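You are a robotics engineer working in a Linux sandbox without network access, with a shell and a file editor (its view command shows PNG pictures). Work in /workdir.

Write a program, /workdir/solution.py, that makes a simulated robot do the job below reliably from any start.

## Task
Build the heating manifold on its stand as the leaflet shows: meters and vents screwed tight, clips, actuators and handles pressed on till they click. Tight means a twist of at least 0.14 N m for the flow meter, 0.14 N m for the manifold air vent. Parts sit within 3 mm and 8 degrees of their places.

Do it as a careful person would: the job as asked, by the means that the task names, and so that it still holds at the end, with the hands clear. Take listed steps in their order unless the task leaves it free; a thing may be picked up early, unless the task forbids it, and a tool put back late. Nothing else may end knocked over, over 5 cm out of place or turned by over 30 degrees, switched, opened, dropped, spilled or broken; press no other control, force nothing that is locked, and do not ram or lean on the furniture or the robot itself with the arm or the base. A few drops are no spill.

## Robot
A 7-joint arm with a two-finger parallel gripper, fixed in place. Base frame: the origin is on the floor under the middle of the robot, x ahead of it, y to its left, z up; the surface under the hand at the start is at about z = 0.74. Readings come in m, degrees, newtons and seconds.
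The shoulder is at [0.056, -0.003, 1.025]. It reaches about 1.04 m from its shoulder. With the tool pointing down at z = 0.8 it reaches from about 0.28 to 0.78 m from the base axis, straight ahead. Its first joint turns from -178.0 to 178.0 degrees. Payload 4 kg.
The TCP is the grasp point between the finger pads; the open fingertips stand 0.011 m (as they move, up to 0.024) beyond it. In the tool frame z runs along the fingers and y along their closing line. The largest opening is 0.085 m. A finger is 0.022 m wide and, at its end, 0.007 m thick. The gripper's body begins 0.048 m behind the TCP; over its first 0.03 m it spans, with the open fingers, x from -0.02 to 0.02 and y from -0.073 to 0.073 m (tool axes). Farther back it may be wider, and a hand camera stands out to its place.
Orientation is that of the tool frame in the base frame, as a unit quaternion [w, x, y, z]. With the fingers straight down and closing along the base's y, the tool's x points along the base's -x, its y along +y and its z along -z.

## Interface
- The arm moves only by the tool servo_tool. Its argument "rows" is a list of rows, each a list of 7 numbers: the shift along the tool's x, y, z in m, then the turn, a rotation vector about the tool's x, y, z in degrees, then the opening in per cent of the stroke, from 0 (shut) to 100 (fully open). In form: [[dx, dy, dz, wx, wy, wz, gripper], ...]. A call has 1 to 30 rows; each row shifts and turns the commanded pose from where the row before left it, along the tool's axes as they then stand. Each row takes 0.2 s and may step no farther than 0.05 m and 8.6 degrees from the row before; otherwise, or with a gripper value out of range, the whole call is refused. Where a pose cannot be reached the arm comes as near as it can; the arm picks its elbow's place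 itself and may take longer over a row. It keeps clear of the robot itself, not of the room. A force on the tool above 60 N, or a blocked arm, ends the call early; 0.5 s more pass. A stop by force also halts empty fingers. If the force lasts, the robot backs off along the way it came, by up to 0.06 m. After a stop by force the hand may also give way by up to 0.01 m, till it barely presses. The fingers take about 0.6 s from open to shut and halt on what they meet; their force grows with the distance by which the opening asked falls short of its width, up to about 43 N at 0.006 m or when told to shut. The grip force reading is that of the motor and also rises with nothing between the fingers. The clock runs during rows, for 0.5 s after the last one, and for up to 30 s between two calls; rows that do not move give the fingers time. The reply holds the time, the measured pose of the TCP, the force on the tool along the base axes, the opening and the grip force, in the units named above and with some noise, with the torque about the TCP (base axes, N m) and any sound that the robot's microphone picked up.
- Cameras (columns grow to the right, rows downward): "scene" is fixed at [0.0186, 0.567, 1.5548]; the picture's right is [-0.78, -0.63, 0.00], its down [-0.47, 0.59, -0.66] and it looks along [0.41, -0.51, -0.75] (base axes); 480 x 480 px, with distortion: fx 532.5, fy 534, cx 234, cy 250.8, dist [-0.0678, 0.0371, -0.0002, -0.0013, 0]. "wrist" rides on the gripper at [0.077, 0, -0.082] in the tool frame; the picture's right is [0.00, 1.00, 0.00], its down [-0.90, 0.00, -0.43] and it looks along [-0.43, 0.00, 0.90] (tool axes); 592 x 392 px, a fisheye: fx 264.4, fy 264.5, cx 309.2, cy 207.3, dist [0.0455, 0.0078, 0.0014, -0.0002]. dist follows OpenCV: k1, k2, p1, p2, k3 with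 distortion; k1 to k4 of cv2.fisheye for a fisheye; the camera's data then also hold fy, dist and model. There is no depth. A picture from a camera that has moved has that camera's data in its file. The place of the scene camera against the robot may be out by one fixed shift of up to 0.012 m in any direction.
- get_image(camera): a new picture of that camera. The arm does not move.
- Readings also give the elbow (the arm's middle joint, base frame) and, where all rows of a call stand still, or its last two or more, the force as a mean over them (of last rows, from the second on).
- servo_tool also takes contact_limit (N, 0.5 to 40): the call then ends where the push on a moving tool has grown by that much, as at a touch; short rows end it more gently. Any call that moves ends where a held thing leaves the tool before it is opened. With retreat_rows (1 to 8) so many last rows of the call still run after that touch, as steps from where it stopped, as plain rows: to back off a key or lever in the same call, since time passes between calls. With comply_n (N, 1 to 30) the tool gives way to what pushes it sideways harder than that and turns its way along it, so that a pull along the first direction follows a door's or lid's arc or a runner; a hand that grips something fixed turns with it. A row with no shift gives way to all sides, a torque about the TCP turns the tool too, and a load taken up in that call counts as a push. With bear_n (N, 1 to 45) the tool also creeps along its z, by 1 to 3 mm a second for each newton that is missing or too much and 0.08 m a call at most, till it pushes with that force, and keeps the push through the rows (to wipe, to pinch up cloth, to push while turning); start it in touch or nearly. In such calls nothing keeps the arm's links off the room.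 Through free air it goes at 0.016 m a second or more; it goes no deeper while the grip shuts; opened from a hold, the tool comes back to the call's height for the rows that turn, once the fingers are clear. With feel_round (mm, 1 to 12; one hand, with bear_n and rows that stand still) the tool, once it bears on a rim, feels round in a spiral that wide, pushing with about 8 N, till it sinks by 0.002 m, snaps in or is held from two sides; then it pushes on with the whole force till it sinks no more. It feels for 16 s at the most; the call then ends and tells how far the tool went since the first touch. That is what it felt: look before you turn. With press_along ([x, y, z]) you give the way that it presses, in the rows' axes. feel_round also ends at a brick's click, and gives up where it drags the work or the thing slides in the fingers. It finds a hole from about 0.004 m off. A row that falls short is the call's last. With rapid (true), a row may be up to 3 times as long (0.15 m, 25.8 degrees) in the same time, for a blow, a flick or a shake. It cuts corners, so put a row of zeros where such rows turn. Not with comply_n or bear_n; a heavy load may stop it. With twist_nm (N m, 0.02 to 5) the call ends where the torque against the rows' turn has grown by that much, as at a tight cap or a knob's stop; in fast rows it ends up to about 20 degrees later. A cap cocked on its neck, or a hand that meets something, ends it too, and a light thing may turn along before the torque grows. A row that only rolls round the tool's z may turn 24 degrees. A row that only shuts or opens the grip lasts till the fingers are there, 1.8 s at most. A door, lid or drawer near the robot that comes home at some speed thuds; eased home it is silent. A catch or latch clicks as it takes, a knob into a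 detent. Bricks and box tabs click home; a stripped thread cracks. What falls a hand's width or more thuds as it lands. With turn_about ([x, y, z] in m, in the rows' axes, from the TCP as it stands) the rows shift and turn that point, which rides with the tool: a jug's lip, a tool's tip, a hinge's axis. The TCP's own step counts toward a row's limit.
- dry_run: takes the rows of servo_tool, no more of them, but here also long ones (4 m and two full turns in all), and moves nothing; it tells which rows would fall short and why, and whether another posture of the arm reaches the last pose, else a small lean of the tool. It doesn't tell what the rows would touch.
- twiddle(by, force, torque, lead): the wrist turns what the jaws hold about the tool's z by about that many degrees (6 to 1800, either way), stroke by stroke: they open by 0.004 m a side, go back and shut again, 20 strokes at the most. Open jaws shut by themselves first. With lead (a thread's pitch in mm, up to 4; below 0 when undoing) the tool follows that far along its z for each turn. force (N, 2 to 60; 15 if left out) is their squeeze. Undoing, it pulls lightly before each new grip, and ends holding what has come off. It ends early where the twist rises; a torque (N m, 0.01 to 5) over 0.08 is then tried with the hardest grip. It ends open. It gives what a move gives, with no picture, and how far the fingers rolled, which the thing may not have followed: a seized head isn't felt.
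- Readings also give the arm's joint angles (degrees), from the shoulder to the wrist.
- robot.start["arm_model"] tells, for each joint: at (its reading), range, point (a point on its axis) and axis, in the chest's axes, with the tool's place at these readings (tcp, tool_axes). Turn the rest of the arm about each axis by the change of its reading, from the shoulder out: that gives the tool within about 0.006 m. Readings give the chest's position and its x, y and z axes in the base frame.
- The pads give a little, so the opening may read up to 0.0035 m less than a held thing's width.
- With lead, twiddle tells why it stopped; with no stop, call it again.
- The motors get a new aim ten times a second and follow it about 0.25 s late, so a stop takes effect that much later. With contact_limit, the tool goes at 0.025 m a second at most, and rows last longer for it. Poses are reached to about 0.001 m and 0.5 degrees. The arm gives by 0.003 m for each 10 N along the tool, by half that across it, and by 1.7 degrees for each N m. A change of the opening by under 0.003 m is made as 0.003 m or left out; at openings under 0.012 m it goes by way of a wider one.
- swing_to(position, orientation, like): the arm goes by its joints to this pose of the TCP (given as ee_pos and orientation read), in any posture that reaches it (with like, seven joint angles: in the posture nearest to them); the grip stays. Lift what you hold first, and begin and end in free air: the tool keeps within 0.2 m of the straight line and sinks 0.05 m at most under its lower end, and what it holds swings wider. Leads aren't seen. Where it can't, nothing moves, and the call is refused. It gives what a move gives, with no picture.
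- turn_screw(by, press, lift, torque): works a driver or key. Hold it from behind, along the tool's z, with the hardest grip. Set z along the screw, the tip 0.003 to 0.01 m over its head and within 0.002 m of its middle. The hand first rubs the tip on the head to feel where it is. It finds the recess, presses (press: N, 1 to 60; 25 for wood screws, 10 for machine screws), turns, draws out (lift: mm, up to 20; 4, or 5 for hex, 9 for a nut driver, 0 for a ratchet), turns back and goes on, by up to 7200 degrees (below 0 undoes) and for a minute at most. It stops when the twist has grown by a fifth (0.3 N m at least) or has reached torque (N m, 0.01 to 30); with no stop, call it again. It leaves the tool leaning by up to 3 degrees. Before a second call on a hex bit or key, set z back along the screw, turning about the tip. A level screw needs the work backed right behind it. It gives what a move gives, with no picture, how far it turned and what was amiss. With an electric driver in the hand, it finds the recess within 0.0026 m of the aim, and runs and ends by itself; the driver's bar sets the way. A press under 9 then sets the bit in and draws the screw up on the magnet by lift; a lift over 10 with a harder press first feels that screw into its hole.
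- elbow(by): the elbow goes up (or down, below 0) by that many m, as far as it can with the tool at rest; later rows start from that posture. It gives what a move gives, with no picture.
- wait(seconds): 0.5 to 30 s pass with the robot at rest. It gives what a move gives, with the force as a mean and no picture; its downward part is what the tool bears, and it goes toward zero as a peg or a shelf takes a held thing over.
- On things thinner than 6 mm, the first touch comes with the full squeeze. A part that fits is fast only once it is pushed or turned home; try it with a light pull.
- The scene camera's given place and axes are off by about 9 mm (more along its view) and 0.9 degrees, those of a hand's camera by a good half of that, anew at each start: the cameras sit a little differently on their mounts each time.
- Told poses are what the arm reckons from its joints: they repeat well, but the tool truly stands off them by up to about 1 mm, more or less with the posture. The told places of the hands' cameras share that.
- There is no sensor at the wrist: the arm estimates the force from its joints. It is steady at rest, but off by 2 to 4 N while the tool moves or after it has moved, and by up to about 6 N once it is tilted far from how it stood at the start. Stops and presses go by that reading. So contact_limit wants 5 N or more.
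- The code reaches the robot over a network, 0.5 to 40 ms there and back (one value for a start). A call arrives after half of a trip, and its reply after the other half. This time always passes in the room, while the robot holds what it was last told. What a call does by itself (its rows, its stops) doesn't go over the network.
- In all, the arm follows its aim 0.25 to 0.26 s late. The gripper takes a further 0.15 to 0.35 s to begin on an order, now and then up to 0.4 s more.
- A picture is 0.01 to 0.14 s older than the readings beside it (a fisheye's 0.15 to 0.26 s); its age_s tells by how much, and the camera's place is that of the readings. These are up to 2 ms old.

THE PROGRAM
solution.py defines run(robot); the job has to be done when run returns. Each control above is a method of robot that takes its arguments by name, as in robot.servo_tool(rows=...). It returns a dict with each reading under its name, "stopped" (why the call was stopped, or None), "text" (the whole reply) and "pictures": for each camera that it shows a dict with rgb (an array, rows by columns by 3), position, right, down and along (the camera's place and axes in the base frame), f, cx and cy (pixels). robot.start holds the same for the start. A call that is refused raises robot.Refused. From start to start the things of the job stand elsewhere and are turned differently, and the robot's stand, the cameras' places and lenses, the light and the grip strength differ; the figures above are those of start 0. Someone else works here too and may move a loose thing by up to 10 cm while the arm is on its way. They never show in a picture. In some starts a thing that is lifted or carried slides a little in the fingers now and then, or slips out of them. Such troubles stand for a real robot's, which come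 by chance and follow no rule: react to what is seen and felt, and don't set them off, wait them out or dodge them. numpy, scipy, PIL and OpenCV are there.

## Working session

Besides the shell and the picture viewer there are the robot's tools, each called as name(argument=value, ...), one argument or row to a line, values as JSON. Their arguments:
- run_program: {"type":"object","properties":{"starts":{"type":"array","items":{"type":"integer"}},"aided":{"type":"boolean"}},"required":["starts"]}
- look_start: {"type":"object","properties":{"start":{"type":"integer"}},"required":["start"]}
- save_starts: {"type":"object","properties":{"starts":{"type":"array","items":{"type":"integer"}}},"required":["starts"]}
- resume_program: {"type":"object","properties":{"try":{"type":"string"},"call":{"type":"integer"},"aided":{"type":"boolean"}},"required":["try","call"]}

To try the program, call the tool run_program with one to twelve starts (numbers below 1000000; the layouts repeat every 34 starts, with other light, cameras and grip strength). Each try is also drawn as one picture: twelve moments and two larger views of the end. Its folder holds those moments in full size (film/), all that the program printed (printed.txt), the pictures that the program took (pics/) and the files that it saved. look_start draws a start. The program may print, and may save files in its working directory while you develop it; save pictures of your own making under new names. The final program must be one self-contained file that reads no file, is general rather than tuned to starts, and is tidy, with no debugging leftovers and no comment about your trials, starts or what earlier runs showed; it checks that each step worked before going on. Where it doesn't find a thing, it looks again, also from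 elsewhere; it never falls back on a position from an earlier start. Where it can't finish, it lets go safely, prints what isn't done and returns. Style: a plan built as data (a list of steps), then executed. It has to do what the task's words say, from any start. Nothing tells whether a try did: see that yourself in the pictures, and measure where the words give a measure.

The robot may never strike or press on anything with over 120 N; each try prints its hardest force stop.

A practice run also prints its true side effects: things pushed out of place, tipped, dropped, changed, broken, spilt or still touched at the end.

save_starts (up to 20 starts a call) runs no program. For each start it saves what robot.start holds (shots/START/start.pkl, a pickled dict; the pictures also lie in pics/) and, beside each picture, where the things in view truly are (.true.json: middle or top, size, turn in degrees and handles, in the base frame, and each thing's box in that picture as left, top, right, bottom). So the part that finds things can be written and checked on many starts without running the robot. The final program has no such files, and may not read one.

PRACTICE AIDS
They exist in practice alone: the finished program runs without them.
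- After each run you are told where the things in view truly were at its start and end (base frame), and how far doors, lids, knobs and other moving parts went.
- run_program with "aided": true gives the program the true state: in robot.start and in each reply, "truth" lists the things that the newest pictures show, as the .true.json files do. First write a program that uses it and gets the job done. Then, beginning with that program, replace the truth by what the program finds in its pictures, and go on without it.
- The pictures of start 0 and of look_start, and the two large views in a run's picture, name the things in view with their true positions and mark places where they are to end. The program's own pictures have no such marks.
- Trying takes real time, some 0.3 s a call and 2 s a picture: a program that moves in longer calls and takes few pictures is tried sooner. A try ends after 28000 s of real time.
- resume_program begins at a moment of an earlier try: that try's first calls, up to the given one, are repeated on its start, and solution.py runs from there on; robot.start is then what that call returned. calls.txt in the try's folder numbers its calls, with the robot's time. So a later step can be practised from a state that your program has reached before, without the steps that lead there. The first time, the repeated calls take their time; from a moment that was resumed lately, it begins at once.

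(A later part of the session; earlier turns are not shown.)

```bash
cd /workdir; cat src/e_plan.py src/g_scene.py
```

```text
# ---------------------------------------------------------------- choosing grasps and places

MOST_LEAN = 58
PLAY = 6 * MM
ATTITUDES = np.array([turn(Z, way) @ turn(Y, lean) @ turn(Z, roll - way) @ DOWN for lean in (0, 18, 36)
                      for way in range(0, 360, 45 if lean else 360) for roll in range(0, 360, 30)])


@dataclass
class Grasp:
    """The tool's pose in the part's frame, the part's width there, and how the hand gets to it where the part lies."""
    G: np.ndarray
    width: float
    cost: float
    opening: float = 0.0
    joints: np.ndarray = None


@dataclass
class Move:
    """A grasp, and the pose to which the part is taken with it."""
    grasp: Grasp
    T: np.ndarray
    joints: np.ndarray
    cost: float


@functools.lru_cache(None)
def grasp_table(kind):
    """All grasps that the part's own shape allows: tool poses, widths, costs and a number shared by those much alike."""
    rows = []
    for rank, (axis, point, width) in enumerate(kind.grips):
        side = X if axis is Z else np.cross(axis, -Z)
        fingers, links = finger_shapes(round(width + 3))
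        skin, tip = kind.shape.skin(4), fingertip(width * MM) / MM
        for pitch, roll in itertools.product(range(0, 360, 5), (0, 180)):
            attitude = at(*point) @ pose(axes=np.c_[side, axis, np.cross(side, axis)]) @ turn(Y, pitch) @ turn(Z, roll)
            for depth, offset in itertools.product((3, 5, 8, 12), (0, -3, 3, -6, 6)):
                G = attitude @ at(offset, 0, depth - tip)
                inside = apply(inverse(G), skin)
                if inside[:, 2].min() > -0.04 and fingers.outside(inside).min() > 0 and links.outside(inside).min() > 0:
                    cost = 0.15 * rank + 3 / min(depth, 11 - abs(offset)) + 0.03 * abs(offset) - 0.01 * depth
                    rows.append((G, width * MM, cost, hash((pitch, roll, width, pitch == 0 and point[2] - depth)) % 10 ** 12))
    G, width, cost, attitude = (np.array(column) for column in zip(*rows))
    n = max(kind.spins // 2, 1)
    return ((spins_of(kind, np.eye(4))[:n, None] @ G).reshape(-1, 4, 4), np.tile(width, n), np.tile(cost, n),
            (attitude * n + np.arange(n)[:, None]).ravel().astype(int))


def lean_of(axes):
    """The angle between the tool's z and straight down, for an array of poses."""
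    return np.degrees(np.arccos(-axes[..., 2, 2].clip(-1, 1)))


def grasps(thing, terrain, rest=np.eye(4), lean=MOST_LEAN, most=16):
    """The best ways to pick a thing up that let the hand lean by lean at most once the thing is turned to a rest."""
    G, width, cost, attitude = grasp_table(thing.kind)
    k = np.nonzero(-G[:, :3, 2] @ rest[2, :3] > np.cos(np.radians(lean + 1)))[0]
    floor = apply(rest, thing.kind.shape.corners)[:, 2].min() + 1.3 * MM
    for w in set(width):
        k = k[(width[k] != w) | (lowest_of_hand(rest @ G[k], w) > floor)]
    tools, after = thing.T @ G[k], rest @ G[k]
    cost = cost[k] + (lean_of(tools) / 80) ** 2 + (lean_of(after) / 80) ** 2 + 2 * np.abs(tools[:, 2, 1]) + 2 * np.abs(after[:, 2, 1])
    order = np.argsort(cost)
    order = order[(lean_of(tools[order]) < MOST_LEAN) & (np.abs(tools[order, 2, 1]) < 0.55)]
    found = {}
    for batch in np.array_split(order, len(order) // 800 + 1):
        for w, play in itertools.product(set(width[k[batch]]), (PLAY, PLAY * 0.6)):
            some = np.array([i for i in batch[width[k[batch]] == w] if attitude[k[i]] not in found], int)
            strain, joints = terrain.strain(tools[some], w, w + 2 * play)
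            for j in np.argsort(strain + cost[some])[:np.isfinite(strain).sum()]:
                i = some[j]
                found.setdefault(attitude[k[i]], Grasp(G[k[i]], w, cost[i] + strain[j] + (play < PLAY), w + 2 * play, joints[j]))
        if len(found) >= 2 * most:
            break
    return sorted(found.values(), key=lambda grasp: grasp.cost)[:most]


def moves(picks, goals, costs, terrain):
    """The ways to take the part to one of the goal poses with one of the grasps, the best first."""
    found = []
    for grasp in picks:
        tools = goals @ grasp.G
        k = np.nonzero((lean_of(tools) < MOST_LEAN) & (np.abs(tools[:, 2, 1]) < 0.55))[0]
        strain, joints = terrain.strain(tools[k], grasp.width, grasp.width + PLAY * 1.4)
        total = grasp.cost + strain + costs[k] + np.abs(joints - grasp.joints).sum(1) / 600
        found += [Move(grasp, goals[k[i]], joints[i], total[i]) for i in np.nonzero(np.isfinite(total))[0]]
    return sorted(found, key=lambda move: move.cost)


def spins_of(kind, T):
    return np.array([T @ turn(Z, 360 * k / kind.spins) for k in range(kind.spins)])


def levelled(kind, T):
    """The same pose of a round part, but named so that its x is level; a ring's z points up."""
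    if kind is RING and T[2, 2] < -0.5:
        T = T @ pose(kind.shape.centre) @ UPSIDE_DOWN @ pose(-kind.shape.centre)
    return T @ turn(Z, -heading((T[2, 1], T[2, 0]))) if kind.spins > 2 and abs(T[2, 2]) < 0.8 else T


def free_spots(stand, terrain):
    """Bare places on the bench, beside the stand and in easy reach, and how unhandy each is."""
    grid = np.array(list(itertools.product(np.arange(-0.48, 0.49, 0.04), np.arange(-0.16, 0.17, 0.04), [0])))
    spots = apply(stand, grid[np.abs(grid[:, 0]) > 0.22])
    reach = np.linalg.norm((spots - SHOULDER)[:, :2], axis=1)
    cost = (np.abs(reach - 0.52) / 0.14) ** 2 + (terrain.under(spots, 60) > BENCH + MM)
    good = (terrain.under(spots, 44) < BENCH + MM) & (reach < 0.7)
    return spots[good], cost[good]


def move_to_seat(thing, seat, terrain):
    picks = grasps(thing, terrain, lean=0, most=40) if thing.kind.stands else grasps(thing, terrain)
    goals = spins_of(thing.kind, seat)
    return next(iter(moves(picks, goals, np.zeros(len(goals)), terrain)), None)


def move_to_bench(thing, picks, rest, stand, terrain, will_do=lambda thing: True):
    """The best move with one of the grasps to a free spot, in a rest, from which the thing will do."""
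    spots, costs = free_spots(stand, terrain)
    costs = costs + 2 * np.linalg.norm(spots - thing.centre, axis=1)
    yaws, tried = range(0, 360, 30), []
    for batch in np.array_split(np.argsort(costs), len(spots) // 12 + 1) if picks else ():
        goals = np.array([thing.kind.resting(rest, spot, yaw) for spot in spots[batch] for yaw in yaws]).reshape(-1, 4, 4)
        for move in moves(picks, goals, np.repeat(costs[batch], len(yaws)), terrain):
            if terrain.gap(move.T[None], thing.kind.shape.skin(10), 14)[0] < -2 * MM:
                continue
            if not any(np.abs(move.T[:3, :3] - T[:3, :3]).max() < 0.1 and np.abs(move.T - T)[:3, 3].max() < 0.07 for T in tried):
                if will_do(Thing(thing.kind, move.T)):
                    return move
                tried.append(move.T)
                if len(tried) > 30:
                    return None
    return None


def move_aside(thing, stand, later, picks=None, terrain=None):
    """A move to a spot that is free in a later terrain, with given grasps or with those that the present one allows."""
    moves_by_rest = (move_to_bench(thing, picks or grasps(thing, terrain, rest), rest, stand, later) for rest in thing.kind.rests)
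    return next(filter(None, moves_by_rest), None)


def move_toward_seat(thing, seat, stand, terrain):
    """A move that leaves the thing where one move fewer takes it to its seat: stood upright, or laid more handily."""
    def move(what, rest, will_do):
        return move_to_bench(what, grasps(what, terrain, rest), rest, stand, terrain, will_do)

    first, second = thing.kind.rests[:2]
    if thing.kind.stands and not move(thing, first, bool):
        return move(thing, second, lambda there: move(there, first, bool))
    return move(thing, first, lambda there: move_to_seat(there, seat, terrain))


def pushes(thing, way, terrain, whole):
    """The cost, the tool's first pose and the joint angles of the best pushes of a thing along a way with the shut fingertips."""
    points, ahead = apply(thing.T, thing.kind.shape.skin(4)), unit(way)
    to, aside = points - thing.centre, np.cross(ahead, Z)
    tips = ATTITUDES @ shift(z=-fingertip(0))
    tips[:, 2, 3] += points[:, 2].min() + 3 * MM - lowest_of_hand(tips, 0)
    for gap, off in itertools.product((0.013, 0.019, 0.026, 0.034), (0, -0.008, 0.008)):
        rear = thing.centre + aside * off + ahead * (to @ ahead)[np.abs(to @ aside - off) < 0.011].min()
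        tools = shift(*(rear - ahead * gap)[:2]) @ tips
        cost, joints = whole.strain(tools, 0, 0)
        k = np.nonzero(np.isfinite(cost))[0]
        for share in (0.35, 0.7, 1):
            cost[k] += terrain.strain(pose((way + ahead * 5 * MM) * share) @ tools[k], 0, 0)[0] / 3
        cost += lean_of(tools) / 30 + np.abs(tools[:, :3, 0] @ ahead) + 50 * gap + 150 * abs(off)
        yield cost.min(), tools[cost.argmin()], joints[cost.argmin()]


def way_to_push(thing, stand, terrain, whole):
    """How to push a thing to where it can be picked up: the tool's first pose, its joint angles, and the way.

    If there is no free way, it may glance off a low edge."""
    points = apply(thing.T, thing.kind.shape.skin(4))
    core = points - unit((points - thing.centre) * (1, 1, 0)) * 2.5 * MM
    front = min(-0.22, apply(inverse(stand), thing.centre)[1] - MM)
    for edge, length in itertools.product((2.5 * MM, 12.5 * MM), (0.02, 0.04, 0.07, 0.1)) if thing.on_bench else ():
        found = []
        for direction in range(0, 360, 30):
            way = apply(turn(Z, direction), stand[:3, 0] * length)
            path = np.array([pose(way * share) for share in np.linspace(0.1, 1, 10)])
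            there = Thing(thing.kind, path[-1] @ thing.T)
            x, y, _ = apply(inverse(stand), there.centre)
            if abs(x) < 0.58 and front < y < 0.36 and terrain.gap(path, core, 0).min() > -edge:
                picks = grasps(there, terrain, there.T, most=4)
                if len(picks) == 4:
                    cost, tool, joints = min(pushes(thing, way, terrain, whole), key=lambda push: push[0])
                    found += [(cost + picks[-1].cost, tool, joints, way)] if np.isfinite(cost) else []
        if found:
            return min(found, key=lambda push: push[0])[1:]
    return None


# ---------------------------------------------------------------- keeping track of the bench

SIGHT = unit((-0.2, 0, 1))
UNSURVEYED = Shape([box("vague", (0, 1200), 1000, (0, 130))]), shift(z=BENCH)
BEYOND_BENCH = Shape([box("vague", 750, (390, 500), (0, 900))] + [box("vague", (x, 1.1 * x), (-200, 500), (0, 900)) for x in (-700, 700)])


def grid_on(T, x, y):
    return apply(T, np.stack(np.meshgrid(np.arange(*x, 0.004), np.arange(*y, 0.004), [0], indexing="ij"), -1)[:, :, 0])


def viewpoints(place, distance, terrain, joints, earlier, rolls):
    """Tool poses and joint angles for a clear look at a place, unlike the earlier views (also in roll), the best first."""
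    tools = pose(place) @ ATTITUDES @ pose(-SIGHT * distance - CAMERA[:3, 3])
    q, cost = postures(tools)
    cost = cost + np.abs(q - joints).sum(-1) / 250
    q, cost = q[np.arange(len(q)), cost.argmin(1)], cost.min(1)
    back = -tools[:, :3, :3] @ SIGHT
    line = place + Z * 0.01 + back[:, None] * np.linspace(0.04, distance, 40)[:, None]
    cost += 6 * (1 - back[:, 2]) + sum(2 * (line[..., 2] < terrain.under(line, margin)).any(1) for margin in (2, 14))
    for view in earlier:
        to = view.eye - place
        cost += 4 * np.exp((back @ unit(to) - 1) / 0.1) * (np.linalg.norm(to) < distance * 1.4)
        cost += rolls * np.exp((tools[:, :3, 0] @ view.tool[:3, 0] - 1) / 0.4)
    k = np.argsort(cost)[:np.isfinite(cost).sum()]
    fingers, body = hand_points(0, 0)
    if len(k):
        k = k[(terrain.gap(tools[k], np.vstack([fingers[::12], body[::5]]), 24) > 0.025) & terrain.arm_clear(q[k])]
    return zip(tools[k[:3]], q[k[:3]])


class Scene:
    """What lies where, as far as the hand's camera has shown."""

    def __init__(self, arm):
        self.arm, self.mount, self.stand = arm, CAMERA, None
        self.things, self.unknown, self.terrains = [], [UNSURVEYED], {}
        self.mishaps = []                   # tool poses at which something went wrong
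        self.misses, self.phantoms = [], []
        self.enough = {}                    # how sure a find must be, for kinds that have been hard to find

    def all(self, kind):
        return [thing for thing in self.things if thing.kind is kind]

    def missing(self):
        return [kind for kind in (*BARS.values(), *FITTINGS, *SMALL_PARTS) if len(self.all(kind)) < kind.count]

    def bodies(self, *without):
        return [thing.body for thing in self.things if thing not in without]

    def terrain(self, *without):
        bodies = self.bodies(*without) + self.unknown
        key = tuple((shape, T.tobytes()) for shape, T in bodies)
        if key not in self.terrains:
            self.terrains = {**dict(list(self.terrains.items())[-2:]), key: Terrain(bodies, self.mishaps)}
        return self.terrains[key]

    def forget(self, thing):
        self.things = [other for other in self.things if other is not thing]

    def missed(self, thing):
        """The fingers have closed on nothing. The second time at one place, what shows there is taken for a phantom."""
        if any(overlap(thing, other) for other in self.misses):
            self.forget(thing)
            self.phantoms.append(thing)
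        self.misses.append(Thing(thing.kind, thing.T))

    def view(self):
        self.arm.read(self.arm.robot.wait(seconds=0.5))
        picture = self.arm.robot.get_image(camera="wrist")["pictures"]["wrist"]
        return View(picture, self.arm.tool[:3, 3], self.arm.width, self.mount)

    def study(self, view):
        return Study(view, self.bodies(), self.stand and self.stand.T)

    def look_at(self, place, distance, earlier=(), rolls=0):
        """Take the empty hand to where it sees a place well. Returns a list of one view, or of none."""
        if self.arm.opening:
            self.arm.jaws(0)
        terrain = self.terrain()
        for farther in (1, 1.25, 1.55):
            for tool, joints in viewpoints(place, distance * farther, terrain, self.arm.joints, earlier, rolls):
                with contextlib.suppress(Setback):
                    self.arm.travel(terrain, tool, joints)
                    return [self.view()]
        return []

    def look_round(self, place, distance, count, earlier=(), rolls=0):
        views = []
        for _ in range(count):
            views += self.look_at(place, distance, [*earlier, *views], rolls)
        return views

    def find_stand(self):
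        """Sweep the bench for the stand. Returns the views taken."""
        views, grid = [], grid_on(shift(z=BENCH), (0.1, 0.76), (-0.66, 0.66))
        for reach, azimuths in ((0.46, (0, -24, -48, 24, 48)), (0.58, (72, 36, 0, -36, -72)), (0.4, (-84, -12, 12, 84))):
            for azimuth in azimuths:
                views += self.look_at(apply(turn(Z, azimuth), (reach, 0, BENCH)) + SHOULDER * X, 0.37)
            studies = [Study(view, []) for view in views]
            found = find(STAND, 3, studies, grid, Terrain([]), [])
            log('STAND', [round(f.sure, 2) for f in found])  # DBG
            for thing in [thing for thing in found if thing.sure > GONE and np.linalg.norm((thing.centre - SHOULDER)[:2]) < 0.75][:2]:
                if close := self.prove_stand(thing, studies):
                    return views + close
        raise Setback("the stand is not found")

    def prove_stand(self, found, studies):
        """Learn from close views of the stand how the camera sits on the hand. Returns them, or none if it is not the stand."""
        T = found.T if found.T[:3, 1] @ (found.centre - SHOULDER) > 0 else found.T @ turn(Z, 180)
        self.stand = Thing(STAND, T, loose=False)
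        self.things = [self.stand, Thing(LEAFLET_ROOM, T @ at(10, 180), loose=False)]
        near = [study.view for study in clearest(studies, STAND.shape, self.stand.centre, 3)]
        self.mount, _ = calibrate([self.stand], near, self.mount)
        close = self.look_round(self.stand.centre, 0.25, 6, rolls=3)
        self.mount, support = calibrate([self.stand], near + close, self.mount)
        log('CALIB', round(support, 2), np.round((self.mount - CAMERA)[:3, 3] / MM, 1), np.round(self.stand.T[:3, 3] / MM, 1), round(heading(self.stand.T[:3, 0]), 2))  # DBG
        if support < 0.3:
            self.mount, self.stand, self.things, close = CAMERA, None, [], []
        for study in studies:
            study.view.set_mount(self.mount)
        return close

    def bench_grid(self):
        return grid_on(self.stand.T, (-0.62, 0.62), (-0.28, 0.34))

    def over_bench(self, thing):
        x, y, _ = apply(inverse(self.stand.T), thing.centre)
        return abs(x) < 0.66 and -0.29 < y < 0.4

    def sweep(self):
        """Views of the whole bench."""
        views = []
        for y, xs in ((-0.17, (-0.44, -0.22, 0, 0.22, 0.44)), (0.12, (0.44, 0.22, 0, -0.22, -0.44))):
            for x in xs:
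                views += self.look_at(apply(self.stand.T, (x, y, 0)), 0.31)
        return views

    def survey(self):
        """Find the stand, the leaflet and all that lies about."""
        studies, (room,) = [self.study(view) for view in self.find_stand() + self.sweep()], self.all(LEAFLET_ROOM)
        found = find(LEAFLET, 1, studies, self.bench_grid(), Terrain([]), self.bodies(room))
        log('LEAF', [(round(f.sure, 2), np.round((inverse(self.stand.T) @ f.T)[:2, 3] / MM)) for f in found])  # DBG
        if found and found[0].sure > SURE:
            room.T = found[0].T
        self.take_stock(studies, self.bench_grid(), 3)

    def find_missing(self, studies, grid):
        """Add the things that are found. Returns what calls for a closer look."""
        doubts = []
        for kind in self.missing():
            count = kind.count - len(self.all(kind))
            beneath = [thing.body for thing in self.things if kind.grips and (
                thing.kind in (STAND, *FITTINGS) or not thing.loose and grid[0, 0, 2] > BENCH + 0.03)]
            sockets = [thing.T @ place for thing in self.things for place in SOCKETS.get((kind, thing.kind), ())]
            found = find(kind, count, studies, grid, Terrain(beneath), self.bodies(), sockets)
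            taken = self.phantoms + [thing for thing in self.things if thing.kind is kind or thing.kind.grips and thing.loose]
            found = [thing for thing in found if self.over_bench(thing) and not any(overlap(thing, other) for other in taken)]
            good = [thing for thing in found[:count] if thing.sure > self.enough.get(kind, SURE)]
            self.things += good
            doubts += [thing for thing in good if thing.sure < PLAIN and kind.grips]
            doubts += [thing for thing in found[len(good):count + 1] if thing.sure > (0.08 if len(good) < count else SURE)]
            log('  FIND', kind.name, count, [(round(f.sure, 2), *np.int32(np.round(f.centre / MM)).tolist()) for f in found[:count + 1]])  # DBG
        return doubts

    def take_stock(self, studies, grid, rounds):
        """Find what is missing, with closer looks at what is in doubt."""
        for left in range(rounds, 0, -1):
            doubts = self.find_missing(studies, grid)
            self.unknown = [(BEYOND_BENCH, self.stand.T)]
            if not doubts or left == 1:
                return
            for thing in sorted(doubts, key=lambda thing: heading(thing.centre - SHOULDER)):
                distance = 0.17 + thing.kind.shape.radius
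                studies = studies + [self.study(view) for view in self.look_at(thing.centre, distance, [s.view for s in studies])]
            for thing in doubts:
                self.forget(thing)

    def rejudged(self, thing, studies, afresh=False):
        """The thing as the studies show it. With afresh, a pose that they leave in doubt is also searched for anew."""
        bodies = self.bodies(thing)
        studies = [study.expecting(bodies) for study in studies]
        now = either_way(thing.kind, thing.T, studies, bodies)
        if afresh and GONE < now.sure < PLAIN and thing.on_bench:
            ground = Terrain([other.body for other in self.things if other.kind in (STAND, *FITTINGS)])
            T = search(thing.kind, np.r_[thing.centre[:2], BENCH], studies, ground)
            return max(now, either_way(thing.kind, T, studies, bodies), key=lambda found: found.sure - 0.1 * (found is not now))
        return now

    def recheck(self, studies, place, wanted=None):
        """Refit the loose things round a place, and forget those that are gone. Returns whether all are still there."""
        count = len(self.things)
        near = [thing for thing in self.things if thing.loose and np.linalg.norm(thing.centre - place) < 0.13 + thing.kind.shape.radius]
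        for thing in sorted(near, key=lambda thing: -thing.kind.shape.radius):
            now = self.rejudged(thing, studies, thing is wanted)
            keep('recheck', thing.kind.name, now.T, now.sure, now.seen, thing is wanted, self.mount)  # DBG
            log('  recheck', thing.kind.name, '*' * (thing is wanted), round(now.sure, 2), round(now.seen, 2), np.round((now.centre - thing.centre) / MM, 1))  # DBG
            if now.sure < 0.75 * self.enough.get(thing.kind, SURE) if thing is wanted else now.sure < GONE and now.seen > 0.7 * len(studies):
                self.forget(thing)
            elif thing is wanted or now.sure > PLAIN and now.seen > 1.4:
                thing.T = now.T
        return len(self.things) == count

    def examine(self, place, wanted=None, size=0.03):
        """Look at a place from two sides, and bring the knowledge of it up to date."""
        studies = [self.study(view) for view in self.look_round(place, 0.16 + size, 2)]
        complete = self.recheck(studies, place, wanted)
        grid = grid_on(shift(*place[:2], BENCH), (-0.2, 0.2), (-0.2, 0.2))
        self.take_stock(studies, grid, 1 if complete and wanted else 3)

    def search_bench(self):
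        """Look over the whole bench anew for what is missing or has been moved."""
        studies = [self.study(view) for view in self.sweep()]
        for thing in [thing for thing in self.things if thing.loose]:
            if self.rejudged(thing, studies).sure < SURE:
                self.forget(thing)
        self.take_stock(studies, self.bench_grid(), 3)

    def search_manifold(self, kind, seats):
        """Look for a part that may have fallen onto one of its seats, onto the stand's board or onto a bar."""
        views, count = [], len(self.all(kind))
        for x in (-0.08, 0.08):
            views += self.look_round(apply(self.stand.T, (x, 0, 0.05)), 0.24, 3, views)
        studies = [self.study(view) for view in views]
        seated = max((self.rejudged(seat, studies) for seat in seats if seat.kind is kind), key=lambda thing: thing.sure, default=None)
        log('  seated?', kind.name, seated and round(seated.sure, 2))  # DBG
        if seated and seated.sure > SURE and not any(overlap(seated, thing) for thing in self.phantoms + self.all(kind)):
            self.things.append(seated)
        bars = [thing for thing in self.things if thing.kind in BARS.values() and not thing.loose]
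        for grid in [grid_on(self.stand.T, (-0.3, 0.3), (-0.28, 0.25))] + [
                grid_on(bar.T @ at(z=20), (-0.18, 0.17), (-0.04, 0.04)) for bar in bars]:
            if len(self.all(kind)) == count:
                self.take_stock(studies, grid, 3)

    def search_for(self, kind, place, seats):
        """Look for a part that has fallen at a place, in ever wider rounds."""
        count = len(self.all(kind))
        searches = [lambda: self.examine(place, size=0.1), lambda: self.search_manifold(kind, seats), self.search_bench]
        for i in (1, 0, 2) if np.linalg.norm((place - self.stand.centre)[:2]) < 0.2 else (0, 2, 1):
            if len(self.all(kind)) == count:
                searches[i]()
        log('  searched', kind.name, [np.round(apply(inverse(self.stand.T), t.centre) / MM).tolist() + [round(angle(t.T[:3, 2], Z))] for t in self.all(kind)[count:]])  # DBG

    def measure_manifold(self):
        """Fit the stand, the bars and the camera's place on the hand together, on close views from all round."""
        parts, views = [thing for thing in self.things if not thing.loose and thing.kind in (STAND, *BARS.values())], []
        for x in (-0.09, 0.09):
            views += self.look_round(apply(self.stand.T, (x, 0, 0.11)), 0.18, 3, views, rolls=3)
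        before = [thing.T for thing in parts]  # DBG
        self.mount, support = calibrate(parts, views, self.mount)
        log('CALIB', round(support, 2), np.round((self.mount - CAMERA)[:3, 3] / MM, 1), [(np.round((inverse(b) @ t.T)[:3, 3] / MM, 1), round(heading((inverse(b) @ t.T)[:3, 0]), 2)) for b, t in zip(before, parts)])  # DBG

    def refitted(self, base, view, load):
        """The pose of what a load is about to be set on, as it shows from the hand's present posture."""
        bodies = self.bodies(base) + [(load.thing.kind.shape, view.tool @ load.H)]
        T, support = fit(*base.body, [view], (0.5, 0.5, 0, 0, 0, 0.1), hiding(bodies), (5, 3))
        log('  refit', base.kind.name, round(support, 2), np.round((T - base.T)[:3, 3] / MM, 1), round(heading((inverse(base.T) @ T)[:3, 0]), 2))  # DBG
        return T if support > 0.25 else base.T
```

```bash
cd /workdir; cat src/h_hand.py
```

```text
# ---------------------------------------------------------------- picking up and setting down

HOVER = 0.05
TIGHT = 0.2                             # N m
GENTLY, SLACK = 3 * MM, 8               # how far under its width a small part is gripped; the least force of a grip (N)


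class Stuck(Setback):
    """A part stays where it is under a light pull."""


class Load:
    """What the fingers hold, with its pose H in the tool frame. Where its edges showed as it was gripped tells how it slides."""

    def __init__(self, thing, width, H, view, bodies):
        self.thing, self.width, shape = thing, width, thing.kind.shape
        others = [*bodies, *((fingers, view.tool) for fingers in finger_shapes(round(view.width / MM)))]
        if lean_of(view.tool) < 15:
            H = self.as_seen(H, view, lambda _: others)
        points, pixels, normals, change, _ = outline(shape, view.tool @ H, view, others, 1.5)
        offsets, scores = edge_profiles(view, pixels, normals, 0 * change, 2.5)
        plain = scores[:, 0] > 0.15
        self.points, self.normals = apply(inverse(view.tool @ H), points[plain]), normals[plain]
        self.H, self.bias, self.down = H, normals[plain] * offsets[plain, :1], -view.tool[2, :3]

    def as_seen(self, H, view, others):
        """H, or where the picture plainly shows the thing to stand along the pads."""
        def tried(offset, play):
            T = view.tool @ at(offset) @ H
            return fit(self.thing.kind.shape, T, [view], (play, 0.35, 0, 0, 0, 0), others, (5, 3), view.tool[:3, :3])

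        T, support = max((tried(offset, 0.35) for offset in (0, -3, 3, -6, 6)), key=lambda result: result[1])
        log('  grip', self.thing.kind.name, round(tried(0, 0)[1], 2), round(support, 2), round((inverse(view.tool) @ T - H)[0, 3] / MM, 1)) if support > tried(0, 0)[1] + 0.1 else 0  # DBG
        return shift((inverse(view.tool) @ T - H)[0, 3]) @ H if support > tried(0, 0)[1] + 0.2 else H

    def traced(self, view, H, play):
        """The pose near H in which the edges show again, and the share of them that do. play: how unsure H is."""
        pads, gone = Z * fingertip(self.width) * 0.7, np.zeros(3)
        stiffness = len(self.points) / 40 / (play * np.array([MM, MM, np.radians(2)])) ** 2
        for reach in (5, 3):
            points = apply(view.tool @ H, self.points)
            pixels = view.project(points)
            gain = np.stack([((view.project(points + e * 1e-4) - pixels) * self.normals).sum(1) / 1e-4 for e in view.tool[:3, :3].T], 1)
            J = np.c_[gain[:, 0], gain[:, 2], np.cross(apply(H, self.points) - pads, gain)[:, 1]]
            profiles = edge_profiles(view, pixels + self.bias, self.normals, np.zeros((len(points), 3)), reach)
            x, support = agree(J, *profiles, stiffness, -gone, reach / 2)
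            H, gone = nudged(H, np.array([x[0], 0, x[1], 0, x[2], 0]), pads), gone + x
        return H, float(support.mean())

    def follow(self, view):
        """Bring the pose up to date, if the picture plainly shows that the load has slid down or turned."""
        if len(self.points) < 20:
            return
        pads, down = Z * fingertip(self.width) * 0.7, -view.tool[2, :3]
        slides = [unit(way * (1, 0, 1)) * MM * length for way in (down, self.down) for length in (0, 2.5, 5, 7.5, 10)]
        before, best = self.H, self.traced(view, self.H, 0.1)[1] + 0.05
        still = best - 0.05  # DBG
        for slide, swing in itertools.product(np.unique(np.round(slides, 4), axis=0), (0, -8, 8, -16, 16)):
            H, support = self.traced(view, nudged(before, np.r_[slide, Y * np.radians(swing)], pads), 0.7)
            support -= 0.006 * (np.linalg.norm(slide) / MM + abs(swing))
            if support > best:
                self.H, best = H, support
        self.down = down
        kind = self.thing.kind  # DBG
        log('  inhand', kind.name, len(self.points), round(still, 2), *([] if self.H is before else ['SLID', round(best, 2), np.round((apply(self.H @ inverse(before), pads) - pads) / MM, 1), np.round(Rotation.from_matrix((self.H @ inverse(before))[:3, :3]).as_rotvec(degrees=True)[1], 1)]))  # DBG
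        keep('inhand', kind.name, before, self.H, self.width)  # DBG


class Hand:
    def __init__(self, arm, scene):
        self.arm, self.scene, self.load = arm, scene, None

    def reach_round(self, thing, grasp):
        """Bring the open fingers round a thing, after a last look at it."""
        arm, scene = self.arm, self.scene
        arm.travel(scene.terrain(), shift(z=HOVER) @ thing.T @ grasp.G, grasp.joints)
        arm.jaws(grasp.opening)
        now = scene.rejudged(thing, [scene.study(scene.view())])
        moved = np.linalg.norm(apply(now.T, grasp.G[:3, 3]) - apply(thing.T, grasp.G[:3, 3]))
        log('  hover', thing.kind.name, round(now.sure, 2), round(now.seen, 2), np.round((now.centre - thing.centre) / MM, 1), round(angle(now.T[:3, 0], thing.T[:3, 0]), 1))  # DBG
        if now.sure < GONE / 2 and now.seen > 0.3 and thing.on_bench or now.sure > GONE and moved > 6 * MM:
            raise Setback(f"the {thing.kind.name} is not where it was")
        if now.sure > GONE:
            thing.T = now.T
        goal = thing.T @ grasp.G
        arm.settle(shift(z=0.03) @ goal)
        if arm.lower(0.03) and arm.tool[2, 3] > goal[2, 3] + 3 * MM:
            raise Setback("the fingers meet something")
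        arm.hold()

    def grip(self, opening):
        """Close the fingers to an opening, and all the way if they are slack there."""
        self.arm.jaws(opening)
        self.arm.hold(2)
        if opening and self.arm.squeeze < SLACK:
            self.grip(0)

    def pick(self, thing, grasp):
        arm = self.arm
        self.reach_round(thing, grasp)
        x, _, z = (inverse(arm.tool) @ thing.T @ grasp.G)[:3, 3]
        self.grip(grasp.width - GENTLY if thing.kind in SMALL_PARTS and thing.on_bench else 0)
        if not -5 * MM < arm.width - grasp.width < 3 * MM:
            if arm.width < 3 * MM:
                self.scene.missed(thing)
            arm.jaws(grasp.opening)
            raise Setback(f"the fingers did not close well on the {thing.kind.name}")
        self.load = Load(thing, grasp.width, shift(x, 0, z) @ inverse(grasp.G), self.scene.view(), self.scene.bodies(thing))
        keep('grip', thing.kind.name, self.load.H, self.scene.mount)  # DBG
        arm.load = apply(self.load.H, thing.kind.shape.skin(10))
        self.scene.forget(thing)
        if arm.move(shift(z=0.015) @ arm.aim, 0.005, contact_limit=20) and not self.slipped():
            self.let_go(thing.T)
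            raise Stuck(f"the {thing.kind.name} is stuck")
        self.check_load()
        arm.rise(0.04)
        self.check_load()

    def slipped(self):
        if self.arm.opening and self.arm.squeeze < SLACK:
            self.grip(self.arm.opening)
        return self.arm.width < self.load.width - 7 * MM

    def check_load(self):
        if self.slipped():
            raise Setback(f"the {self.load.thing.kind.name} has slipped out")

    def look_at_load(self):
        """See how the load sits between the fingers now. Returns the view."""
        view = self.scene.view()
        self.check_load()
        self.load.follow(view)
        self.arm.load = apply(self.load.H, self.load.thing.kind.shape.skin(10))
        return view

    def carry(self, T, joints, height):
        """Take the load to a height over a pose. Returns a view from there."""
        self.arm.travel(self.scene.terrain(), shift(z=height + 0.01) @ T @ inverse(self.load.H), joints)
        return self.look_at_load()

    def lower_to(self, T, height, beyond):
        """Lower the load from a height over a pose till it bears, or that far beyond. Returns how far over the pose it stays."""
        goal = T @ inverse(self.load.H)
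        width = self.load.width
        if np.isinf(self.scene.terrain().strain((shift(z=3 * MM) @ goal)[None], width, width + PLAY)[0][0]):
            raise Setback("the hand has no room there, as it now holds the part")
        self.arm.settle(shift(z=height) @ goal)
        touched = self.arm.lower(height + beyond)
        self.arm.hold(3)
        self.check_load()
        log('  set', self.load.thing.kind.name, touched, np.round((self.arm.tool - goal)[:3, 3] / MM, 1), self.arm.force, self.arm.heard)  # DBG
        return self.arm.tool[2, 3] - goal[2, 3]

    def let_go(self, T):
        """Leave the load in a pose, and lift the hand off it."""
        thing = self.load.thing
        self.arm.jaws(self.load.width + PLAY * 1.4)
        self.arm.hold(2)
        thing.T, self.load, self.arm.load = T, None, NO_LOAD
        self.scene.things.append(thing)
        self.arm.rise(0.06, 0.012)

    def put_down(self, T, joints):
        self.carry(T, joints, 0.025)
        if self.lower_to(T, 0.02, 0.012) > 8 * MM:
            raise Setback("something is in the way on the bench")
        self.let_go(T)

    def shift_thing(self, thing, move):
        self.pick(thing, move.grasp)
        self.put_down(move.T, move.joints)

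    def push(self, thing, tool, joints, way):
        """Slide a thing along with the shut fingertips."""
        arm = self.arm
        arm.jaws(0)
        self.scene.mishaps.append(tool)
        arm.travel(self.scene.terrain(), shift(z=HOVER) @ tool, joints)
        arm.settle(shift(z=0.025) @ tool)
        if not arm.lower(0.025) or arm.tool[2, 3] < tool[2, 3] + 2 * MM:
            arm.move(pose(way + unit(way) * 5 * MM + Z * MM) @ arm.aim, 0.004, contact_limit=12)
            thing.T = pose((arm.tool - tool)[:3, 3] * (1, 1, 0) - unit(way) * 5 * MM) @ thing.T
            arm.move(pose(-unit(way) * 3 * MM) @ arm.aim)
        arm.rise(0.06, 0.01)

    def feel_in(self):
        """Let the load feel round for its hole. Returns how far it sank."""
        arm, before = self.arm, self.arm.tool[2, 3]
        arm.hold(10, bear_n=8, feel_round=3, press_along=(-arm.tool[2, :3]).tolist())
        arm.aim = arm.tool
        arm.hold(2)
        return before - arm.tool[2, 3]

    def press(self, thing):
        """Press a part down with the shut fingertips, harder and harder, till it clicks."""
        arm, rolls = self.arm, (90, 270) if thing.kind in HANDLES.values() else (0, 90, 180, 270)
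        top = apply(thing.T, Z * (1 - thing.kind.shape.cast(Z, -Z[None])[0][0])) + Z * fingertip(0)
        tools = np.array([pose(top) @ turn(Z, heading(thing.T[:3, 0]) + roll) @ DOWN for roll in rolls])
        cost, joints = self.scene.terrain(thing).strain(shift(z=3 * MM) @ tools, 0, 0)
        k = (cost + np.abs(joints - arm.joints).sum(1) / 400).argmin()
        if np.isinf(cost[k]):
            raise Setback(f"no room to press the {thing.kind.name}")
        arm.jaws(0)
        arm.travel(self.scene.terrain(), shift(z=0.025) @ tools[k], joints[k])
        arm.settle(shift(z=0.015) @ tools[k])
        arm.lower(0.018, 6)
        for force in range(15, 46, 6):
            if "snap" not in arm.heard:
                arm.hold(8, bear_n=force)
        log('  press', thing.kind.name, np.round((arm.tool - tools[k])[:3, 3] / MM, 1), arm.force, arm.heard)  # DBG
        arm.rise(0.06)
        if "snap" not in arm.heard:
            raise Setback(f"the {thing.kind.name} does not click")

    def screw(self, thing):
        """Turn a part in from above till the twist tells that it is tight."""
        arm, terrain = self.arm, self.scene.terrain(thing)
        ways = grasps(thing, terrain, lean=0)
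        tight = [np.isinf(terrain.strain(np.array([thing.T @ at(z=-5) @ way.G @ turn(Z, roll) for roll in (-45, -20, 20, 45)]),
                                         way.width, way.width + 0.01)[0]).sum() for way in ways]
        if not ways:
            raise Setback(f"no room to turn the {thing.kind.name}")
        self.reach_round(thing, ways[np.argmin(tight)])
        z = arm.tool[2, 3]  # DBG
        for _ in range(4):
            stopped = arm.order(arm.robot.twiddle, by=1080, force=15, torque=TIGHT, lead=1.5)["stopped"]
            if stopped:
                break
        log('  screw', thing.kind.name, min(tight), stopped, round((arm.tool[2, 3] - z) / MM, 1), arm.heard)  # DBG
        arm.aim, arm.opening = arm.tool, arm.width
        arm.rise(0.06, 0.012)
        if "torque asked" not in (stopped or ""):
            raise Setback(f"the {thing.kind.name} does not get tight")

    def lay_down(self):
        """Leave the load on a free spot of the bench, in whichever rest the present grip allows."""
        scene, load = self.scene, self.load
        self.look_at_load()
        held = [Grasp(inverse(load.H), load.width, 0, joints=self.arm.joints)]
        moves_by_drop = (move_aside(load.thing, at(z=drop) @ scene.stand.T, scene.terrain(), held) for drop in (0, 3, 7, 15))
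        move = next(filter(None, moves_by_drop), None)
        if move is None:
            raise Setback(f"no place to lay the {load.thing.kind.name} down")
        self.put_down(move.T, move.joints)

    def back_off(self):
        self.arm.aim = self.arm.tool
        if self.arm.tool[2, 3] < self.scene.terrain().under(self.arm.tool[:3, 3], 44) + 0.07:
            self.arm.rise(0.05, 0.01)

    def stand_clear(self):
        self.scene.look_at(self.scene.stand.centre, 0.4)

    def recover(self, seats):
        """After a setback: rise clear, lay down what the fingers still hold, or look for it, also on the seats."""
        arm, scene = self.arm, self.scene
        for _ in range(3):
            if not (self.load and self.slipped()):
                scene.mishaps += [arm.bound_for, arm.tool]
            self.back_off()
            if self.load and not self.slipped():
                with contextlib.suppress(*TROUBLES):
                    self.lay_down()
            if not self.load:
                return
            if self.slipped():
                break
        else:
            arm.lower(arm.tool[2, 3] - BENCH)
            if not self.slipped():
                return self.let_go(arm.tool @ self.load.H)
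            self.back_off()
        kind, self.load, arm.load = self.load.thing.kind, None, NO_LOAD
        scene.search_for(kind, np.r_[arm.tool[:2, 3], BENCH], seats)
```

```bash
cd /workdir; cat src/i_job.py
```

```text
# ---------------------------------------------------------------- the job

@dataclass(eq=False)
class Step:
    """One part to mount: on what and where, from how high it is lowered and how high it may then stand (mm), how it is fixed."""
    kind: Kind
    on: Kind
    place: np.ndarray
    lead_in: float
    proud: float
    fix: object = None


PLAN = [
    [Step(BARS[c], STAND, at(0, BAR_Y[c], BAR_Z[c]), 45, 4) for c in BARS],
    [Step(CLIP, bar, at(x, 0, -11) @ turn(Z, 90), 38, 5, Hand.press) for bar in BARS.values() for x in (-SADDLE_X, SADDLE_X)],
    [Step(HANDLES[c], BARS[c], at(STEM_X, 0, 23), 18, 6, Hand.press) for c in BARS],
    [Step(METER, BARS["red"], at(x, 0, 16), 22, 8, Hand.screw) for x in PORTS_X],
    [Step(RING, BARS["red"], at(x, 0, 40), 48, 4) for x in PORTS_X],
    [Step(VENT, bar, at(VENT_X, 0, 16), 22, 8, Hand.screw) for bar in BARS.values()],
    [Step(ACTUATOR, BARS["blue"], at(x, 0, 19), 18, 5, Hand.press) for x in PORTS_X],
]
STEPS = [step for stage in PLAN for step in stage]
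TRIES = 6


class Job:
    def __init__(self, robot):
        self.arm = Arm(robot)
        self.scene = Scene(self.arm)
        self.hand = Hand(self.arm, self.scene)
        self.done = {}

    def base(self, step):
        return next((thing for thing in self.scene.all(step.on) if not thing.loose), None)

    def seat(self, step):
        base = self.base(step)
        return (base.T if base else self.seat(next(other for other in STEPS if other.kind is step.on))) @ step.place

    def free_seats(self):
        return [Thing(step.kind, self.seat(step)) for step in STEPS if step not in self.done and self.base(step)]

    def loose(self, *kinds):
        return [thing for thing in self.scene.things if thing.loose and thing.kind in kinds]

    def terrain_when_built(self, *without):
        return Terrain(self.scene.bodies(*without) + [(step.kind.shape, self.seat(step)) for step in STEPS], self.scene.mishaps)

    def put_aside(self, thing):
        """Take a part to a free spot. Returns whether that could be done."""
        scene = self.scene
        for looked in (False, True):
            thing.T, terrain = levelled(thing.kind, thing.T), scene.terrain(thing)
            move = thing in scene.things and move_aside(thing, scene.stand.T, self.terrain_when_built(thing), terrain=terrain)
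            if not move or np.abs(move.T - thing.T)[:3, 3].max() < 0.03:
                return False
            if not looked:
                scene.examine(thing.centre, thing)
        log('ASIDE', thing.kind.name, np.round(thing.centre / MM), np.round(move.T[:3, 3] / MM))  # DBG
        self.hand.shift_thing(thing, move)
        return True

    def shut_in(self, thing):
        """Whether a part lies where the manifold would make it hard to pick up."""
        if thing not in self.scene.things or np.linalg.norm(thing.centre - self.scene.stand.centre) > 0.25:
            return False
        thing.T = levelled(thing.kind, thing.T)
        now, later = (min([grasp.cost for grasp in grasps(thing, terrain, thing.T, most=2)], default=np.inf)
                      for terrain in (self.scene.terrain(thing), self.terrain_when_built(thing, *self.loose(*BARS.values()))))
        log('  room', thing.kind.name, np.round((inverse(self.scene.stand.T) @ thing.T)[:3, 3] / MM), round(now, 1), round(later, 1))  # DBG
        return later > min(now + 2.5, 8)

    def clear_room(self):
        """Move the parts that the manifold would shut in."""
        for _ in range(4):
            moved = [self.attempt(self.move_away, thing) for thing in self.loose(*SMALL_PARTS) if self.shut_in(thing)]
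            if all(result is False for result in moved):
                return

    def move_away(self, thing):
        return self.put_aside(thing) or self.push_aside(thing)

    def next_move(self, step, thing):
        """The next move of a part toward its seat, and whether it ends there."""
        thing.T, seat, terrain = levelled(thing.kind, thing.T), self.seat(step), self.scene.terrain(thing)
        move = move_to_seat(thing, seat, terrain)
        if move or step.on is STAND:
            return move, True
        return move_toward_seat(thing, seat, self.scene.stand.T, terrain), False

    def push_aside(self, thing):
        """Push a part to where it lies more handily. Returns whether that could be done."""
        scene, thing.tries = self.scene, 0
        for looked in (False, True):
            push = thing in self.loose(*SMALL_PARTS) and way_to_push(thing, scene.stand.T, scene.terrain(thing), scene.terrain())
            if not push:
                return False
            if not looked:
                scene.examine(thing.centre, thing)
        log('PUSH', thing.kind.name, np.round(thing.centre / MM), np.round(push[2] / MM), int(lean_of(push[0])))  # DBG
        self.hand.push(thing, *push)
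        scene.examine(thing.centre, thing)
        return True

    def make_room(self, thing):
        """Move a thing that can't be taken as it lies, or one next to it. Returns whether that could be done."""
        near = [other for other in self.loose(*SMALL_PARTS) if np.linalg.norm(other.centre - thing.centre) < 0.1]
        near.sort(key=lambda other: np.linalg.norm(other.centre - thing.centre))
        return any(map(self.put_aside, near)) or any(map(self.push_aside, near))

    def choose(self, step):
        """A part for the step that can be picked up, after a close look at it."""
        scene, seat = self.scene, self.seat(step)
        for _ in range(6):
            if not self.loose(step.kind):
                scene.search_for(step.kind, np.r_[seat[:2, 3], BENCH], self.free_seats())
            parts = sorted(self.loose(step.kind), key=lambda thing: np.linalg.norm(thing.centre - seat[:3, 3]))
            if not parts:
                scene.enough[step.kind] = 0.65 * scene.enough.get(step.kind, SURE)
                raise Setback(f"no {step.kind.name} is found")
            thing = next((thing for thing in parts if self.next_move(step, thing)[0]), parts[0])
            scene.examine(thing.centre, thing, thing.kind.shape.radius)
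            if thing not in scene.things or thing.tries >= 2 and self.push_aside(thing):
                continue
            if self.next_move(step, thing)[0]:
                thing.tries += 1
                return thing
            if not self.make_room(thing):
                break
        raise Setback(f"no {step.kind.name} can be picked up")

    def set_on(self, step, thing):
        """Fetch a part and leave it on its seat."""
        scene, hand = self.scene, self.hand
        others = Terrain([other.body for other in scene.things if other.loose and other is not thing])
        if others.gap(self.seat(step)[None], step.kind.shape.skin(6), 2)[0] < MM:
            raise Setback(f"the place of the {step.kind.name} is not free")
        for _ in range(4):
            move, last = self.next_move(step, thing)
            if move is None:
                break
            log('MOVE', thing.kind.name, last, 'cost %.1f' % move.cost, 'lean', int(lean_of(thing.T @ move.grasp.G)), int(lean_of(move.T @ move.grasp.G)), 'w', move.grasp.width, np.round(thing.centre / MM), np.round(move.T[:3, 3] / MM))  # DBG
            if last:
                hand.pick(thing, move.grasp)
                return self.fit_on(step, move)
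            hand.shift_thing(thing, move)
        raise Setback(f"the {step.kind.name} can't be brought to its place")

    def fit_on(self, step, move):
        """Lower the part in the hand onto its seat, aiming anew if it does not go on."""
        hand, spin, height = self.hand, inverse(self.seat(step)) @ move.T, step.lead_in * MM
        for again in range(3):
            view = hand.carry(self.seat(step) @ spin, move.joints, height)
            seat, self.arm.heard = self.scene.refitted(self.base(step), view, hand.load) @ step.place @ spin, ""
            over = hand.lower_to(seat, height, 0.008)
            if over > step.proud * MM and again and step.on is not STAND:
                over -= hand.feel_in()
                log('  felt', round(over / MM, 1))  # DBG
            if -6 * MM < over < step.proud * MM:
                return hand.let_go(shift(z=max(over, 0)) @ seat)
            self.arm.rise(height - over + 0.01, 0.01)
        raise Setback(f"the {step.kind.name} does not go on")

    def mount(self, step):
        """Set a part on and fix it. Till it is fixed it counts as loose, so that a new try takes it off again."""
        if self.base(step) is None:
            raise Setback(f"the {step.on.name} is not in place")
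        thing = self.choose(step)
        try:
            self.set_on(step, thing)
        except Stuck:
            if np.linalg.norm(thing.centre - apply(self.seat(step), step.kind.shape.centre)) > step.proud * MM:
                raise
            self.arm.heard = "snap"         # it has taken hold on its seat already
        if step.fix:
            step.fix(self.hand, thing)
        thing.T, thing.loose = shift(z=(self.seat(step) - thing.T)[2, 3]) @ thing.T, False
        self.done[step] = thing
        self.scene.view()  # DBG
        log('DONE', step.kind.name, STEPS.index(step), 'resume', self.arm.robot.n - 1)  # DBG
        keep('scene', [(x.kind.name, x.kind.shape.radius, x.T, x.loose) for x in self.scene.things], self.scene.mount, {STEPS.index(s): self.scene.things.index(self.done[s]) for s in self.done}, self.arm.robot.n - 1)  # DBG

    def attempt(self, action, *arguments):
        """What an action returns, or None after a setback."""
        try:
            return action(*arguments)
        except TROUBLES as setback:
            print("Setback:", setback)
            log('SETBACK', setback, '' if isinstance(setback, Setback) else 'BUG ' + __import__('traceback').format_exc())  # DBG
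        for _ in range(3):
            with contextlib.suppress(*TROUBLES):
                return self.hand.recover(self.free_seats())

    def build(self):
        self.scene.survey()
        self.clear_room()
        for stage in PLAN:
            for step, _ in itertools.product(stage * 2, range(TRIES)):
                if step not in self.done:
                    self.attempt(self.mount, step)
            if any(step not in self.done for step in stage):
                return
            if stage is PLAN[0]:
                self.scene.measure_manifold()
                if self.scene.missing():
                    self.scene.search_bench()
                self.clear_room()


def run(robot):
    robot = Proxy(robot)  # DBG
    job = Job(robot)
    try:
        job.build()
        job.hand.stand_clear()
    except TROUBLES as setback:
        print("Given up:", setback)
        log('GIVEN UP', __import__('traceback').format_exc())  # DBG
    left = [step.kind.name for step in STEPS if step not in job.done]
    print("Not done: " + ", ".join(left) if left else "The manifold is built.")
```

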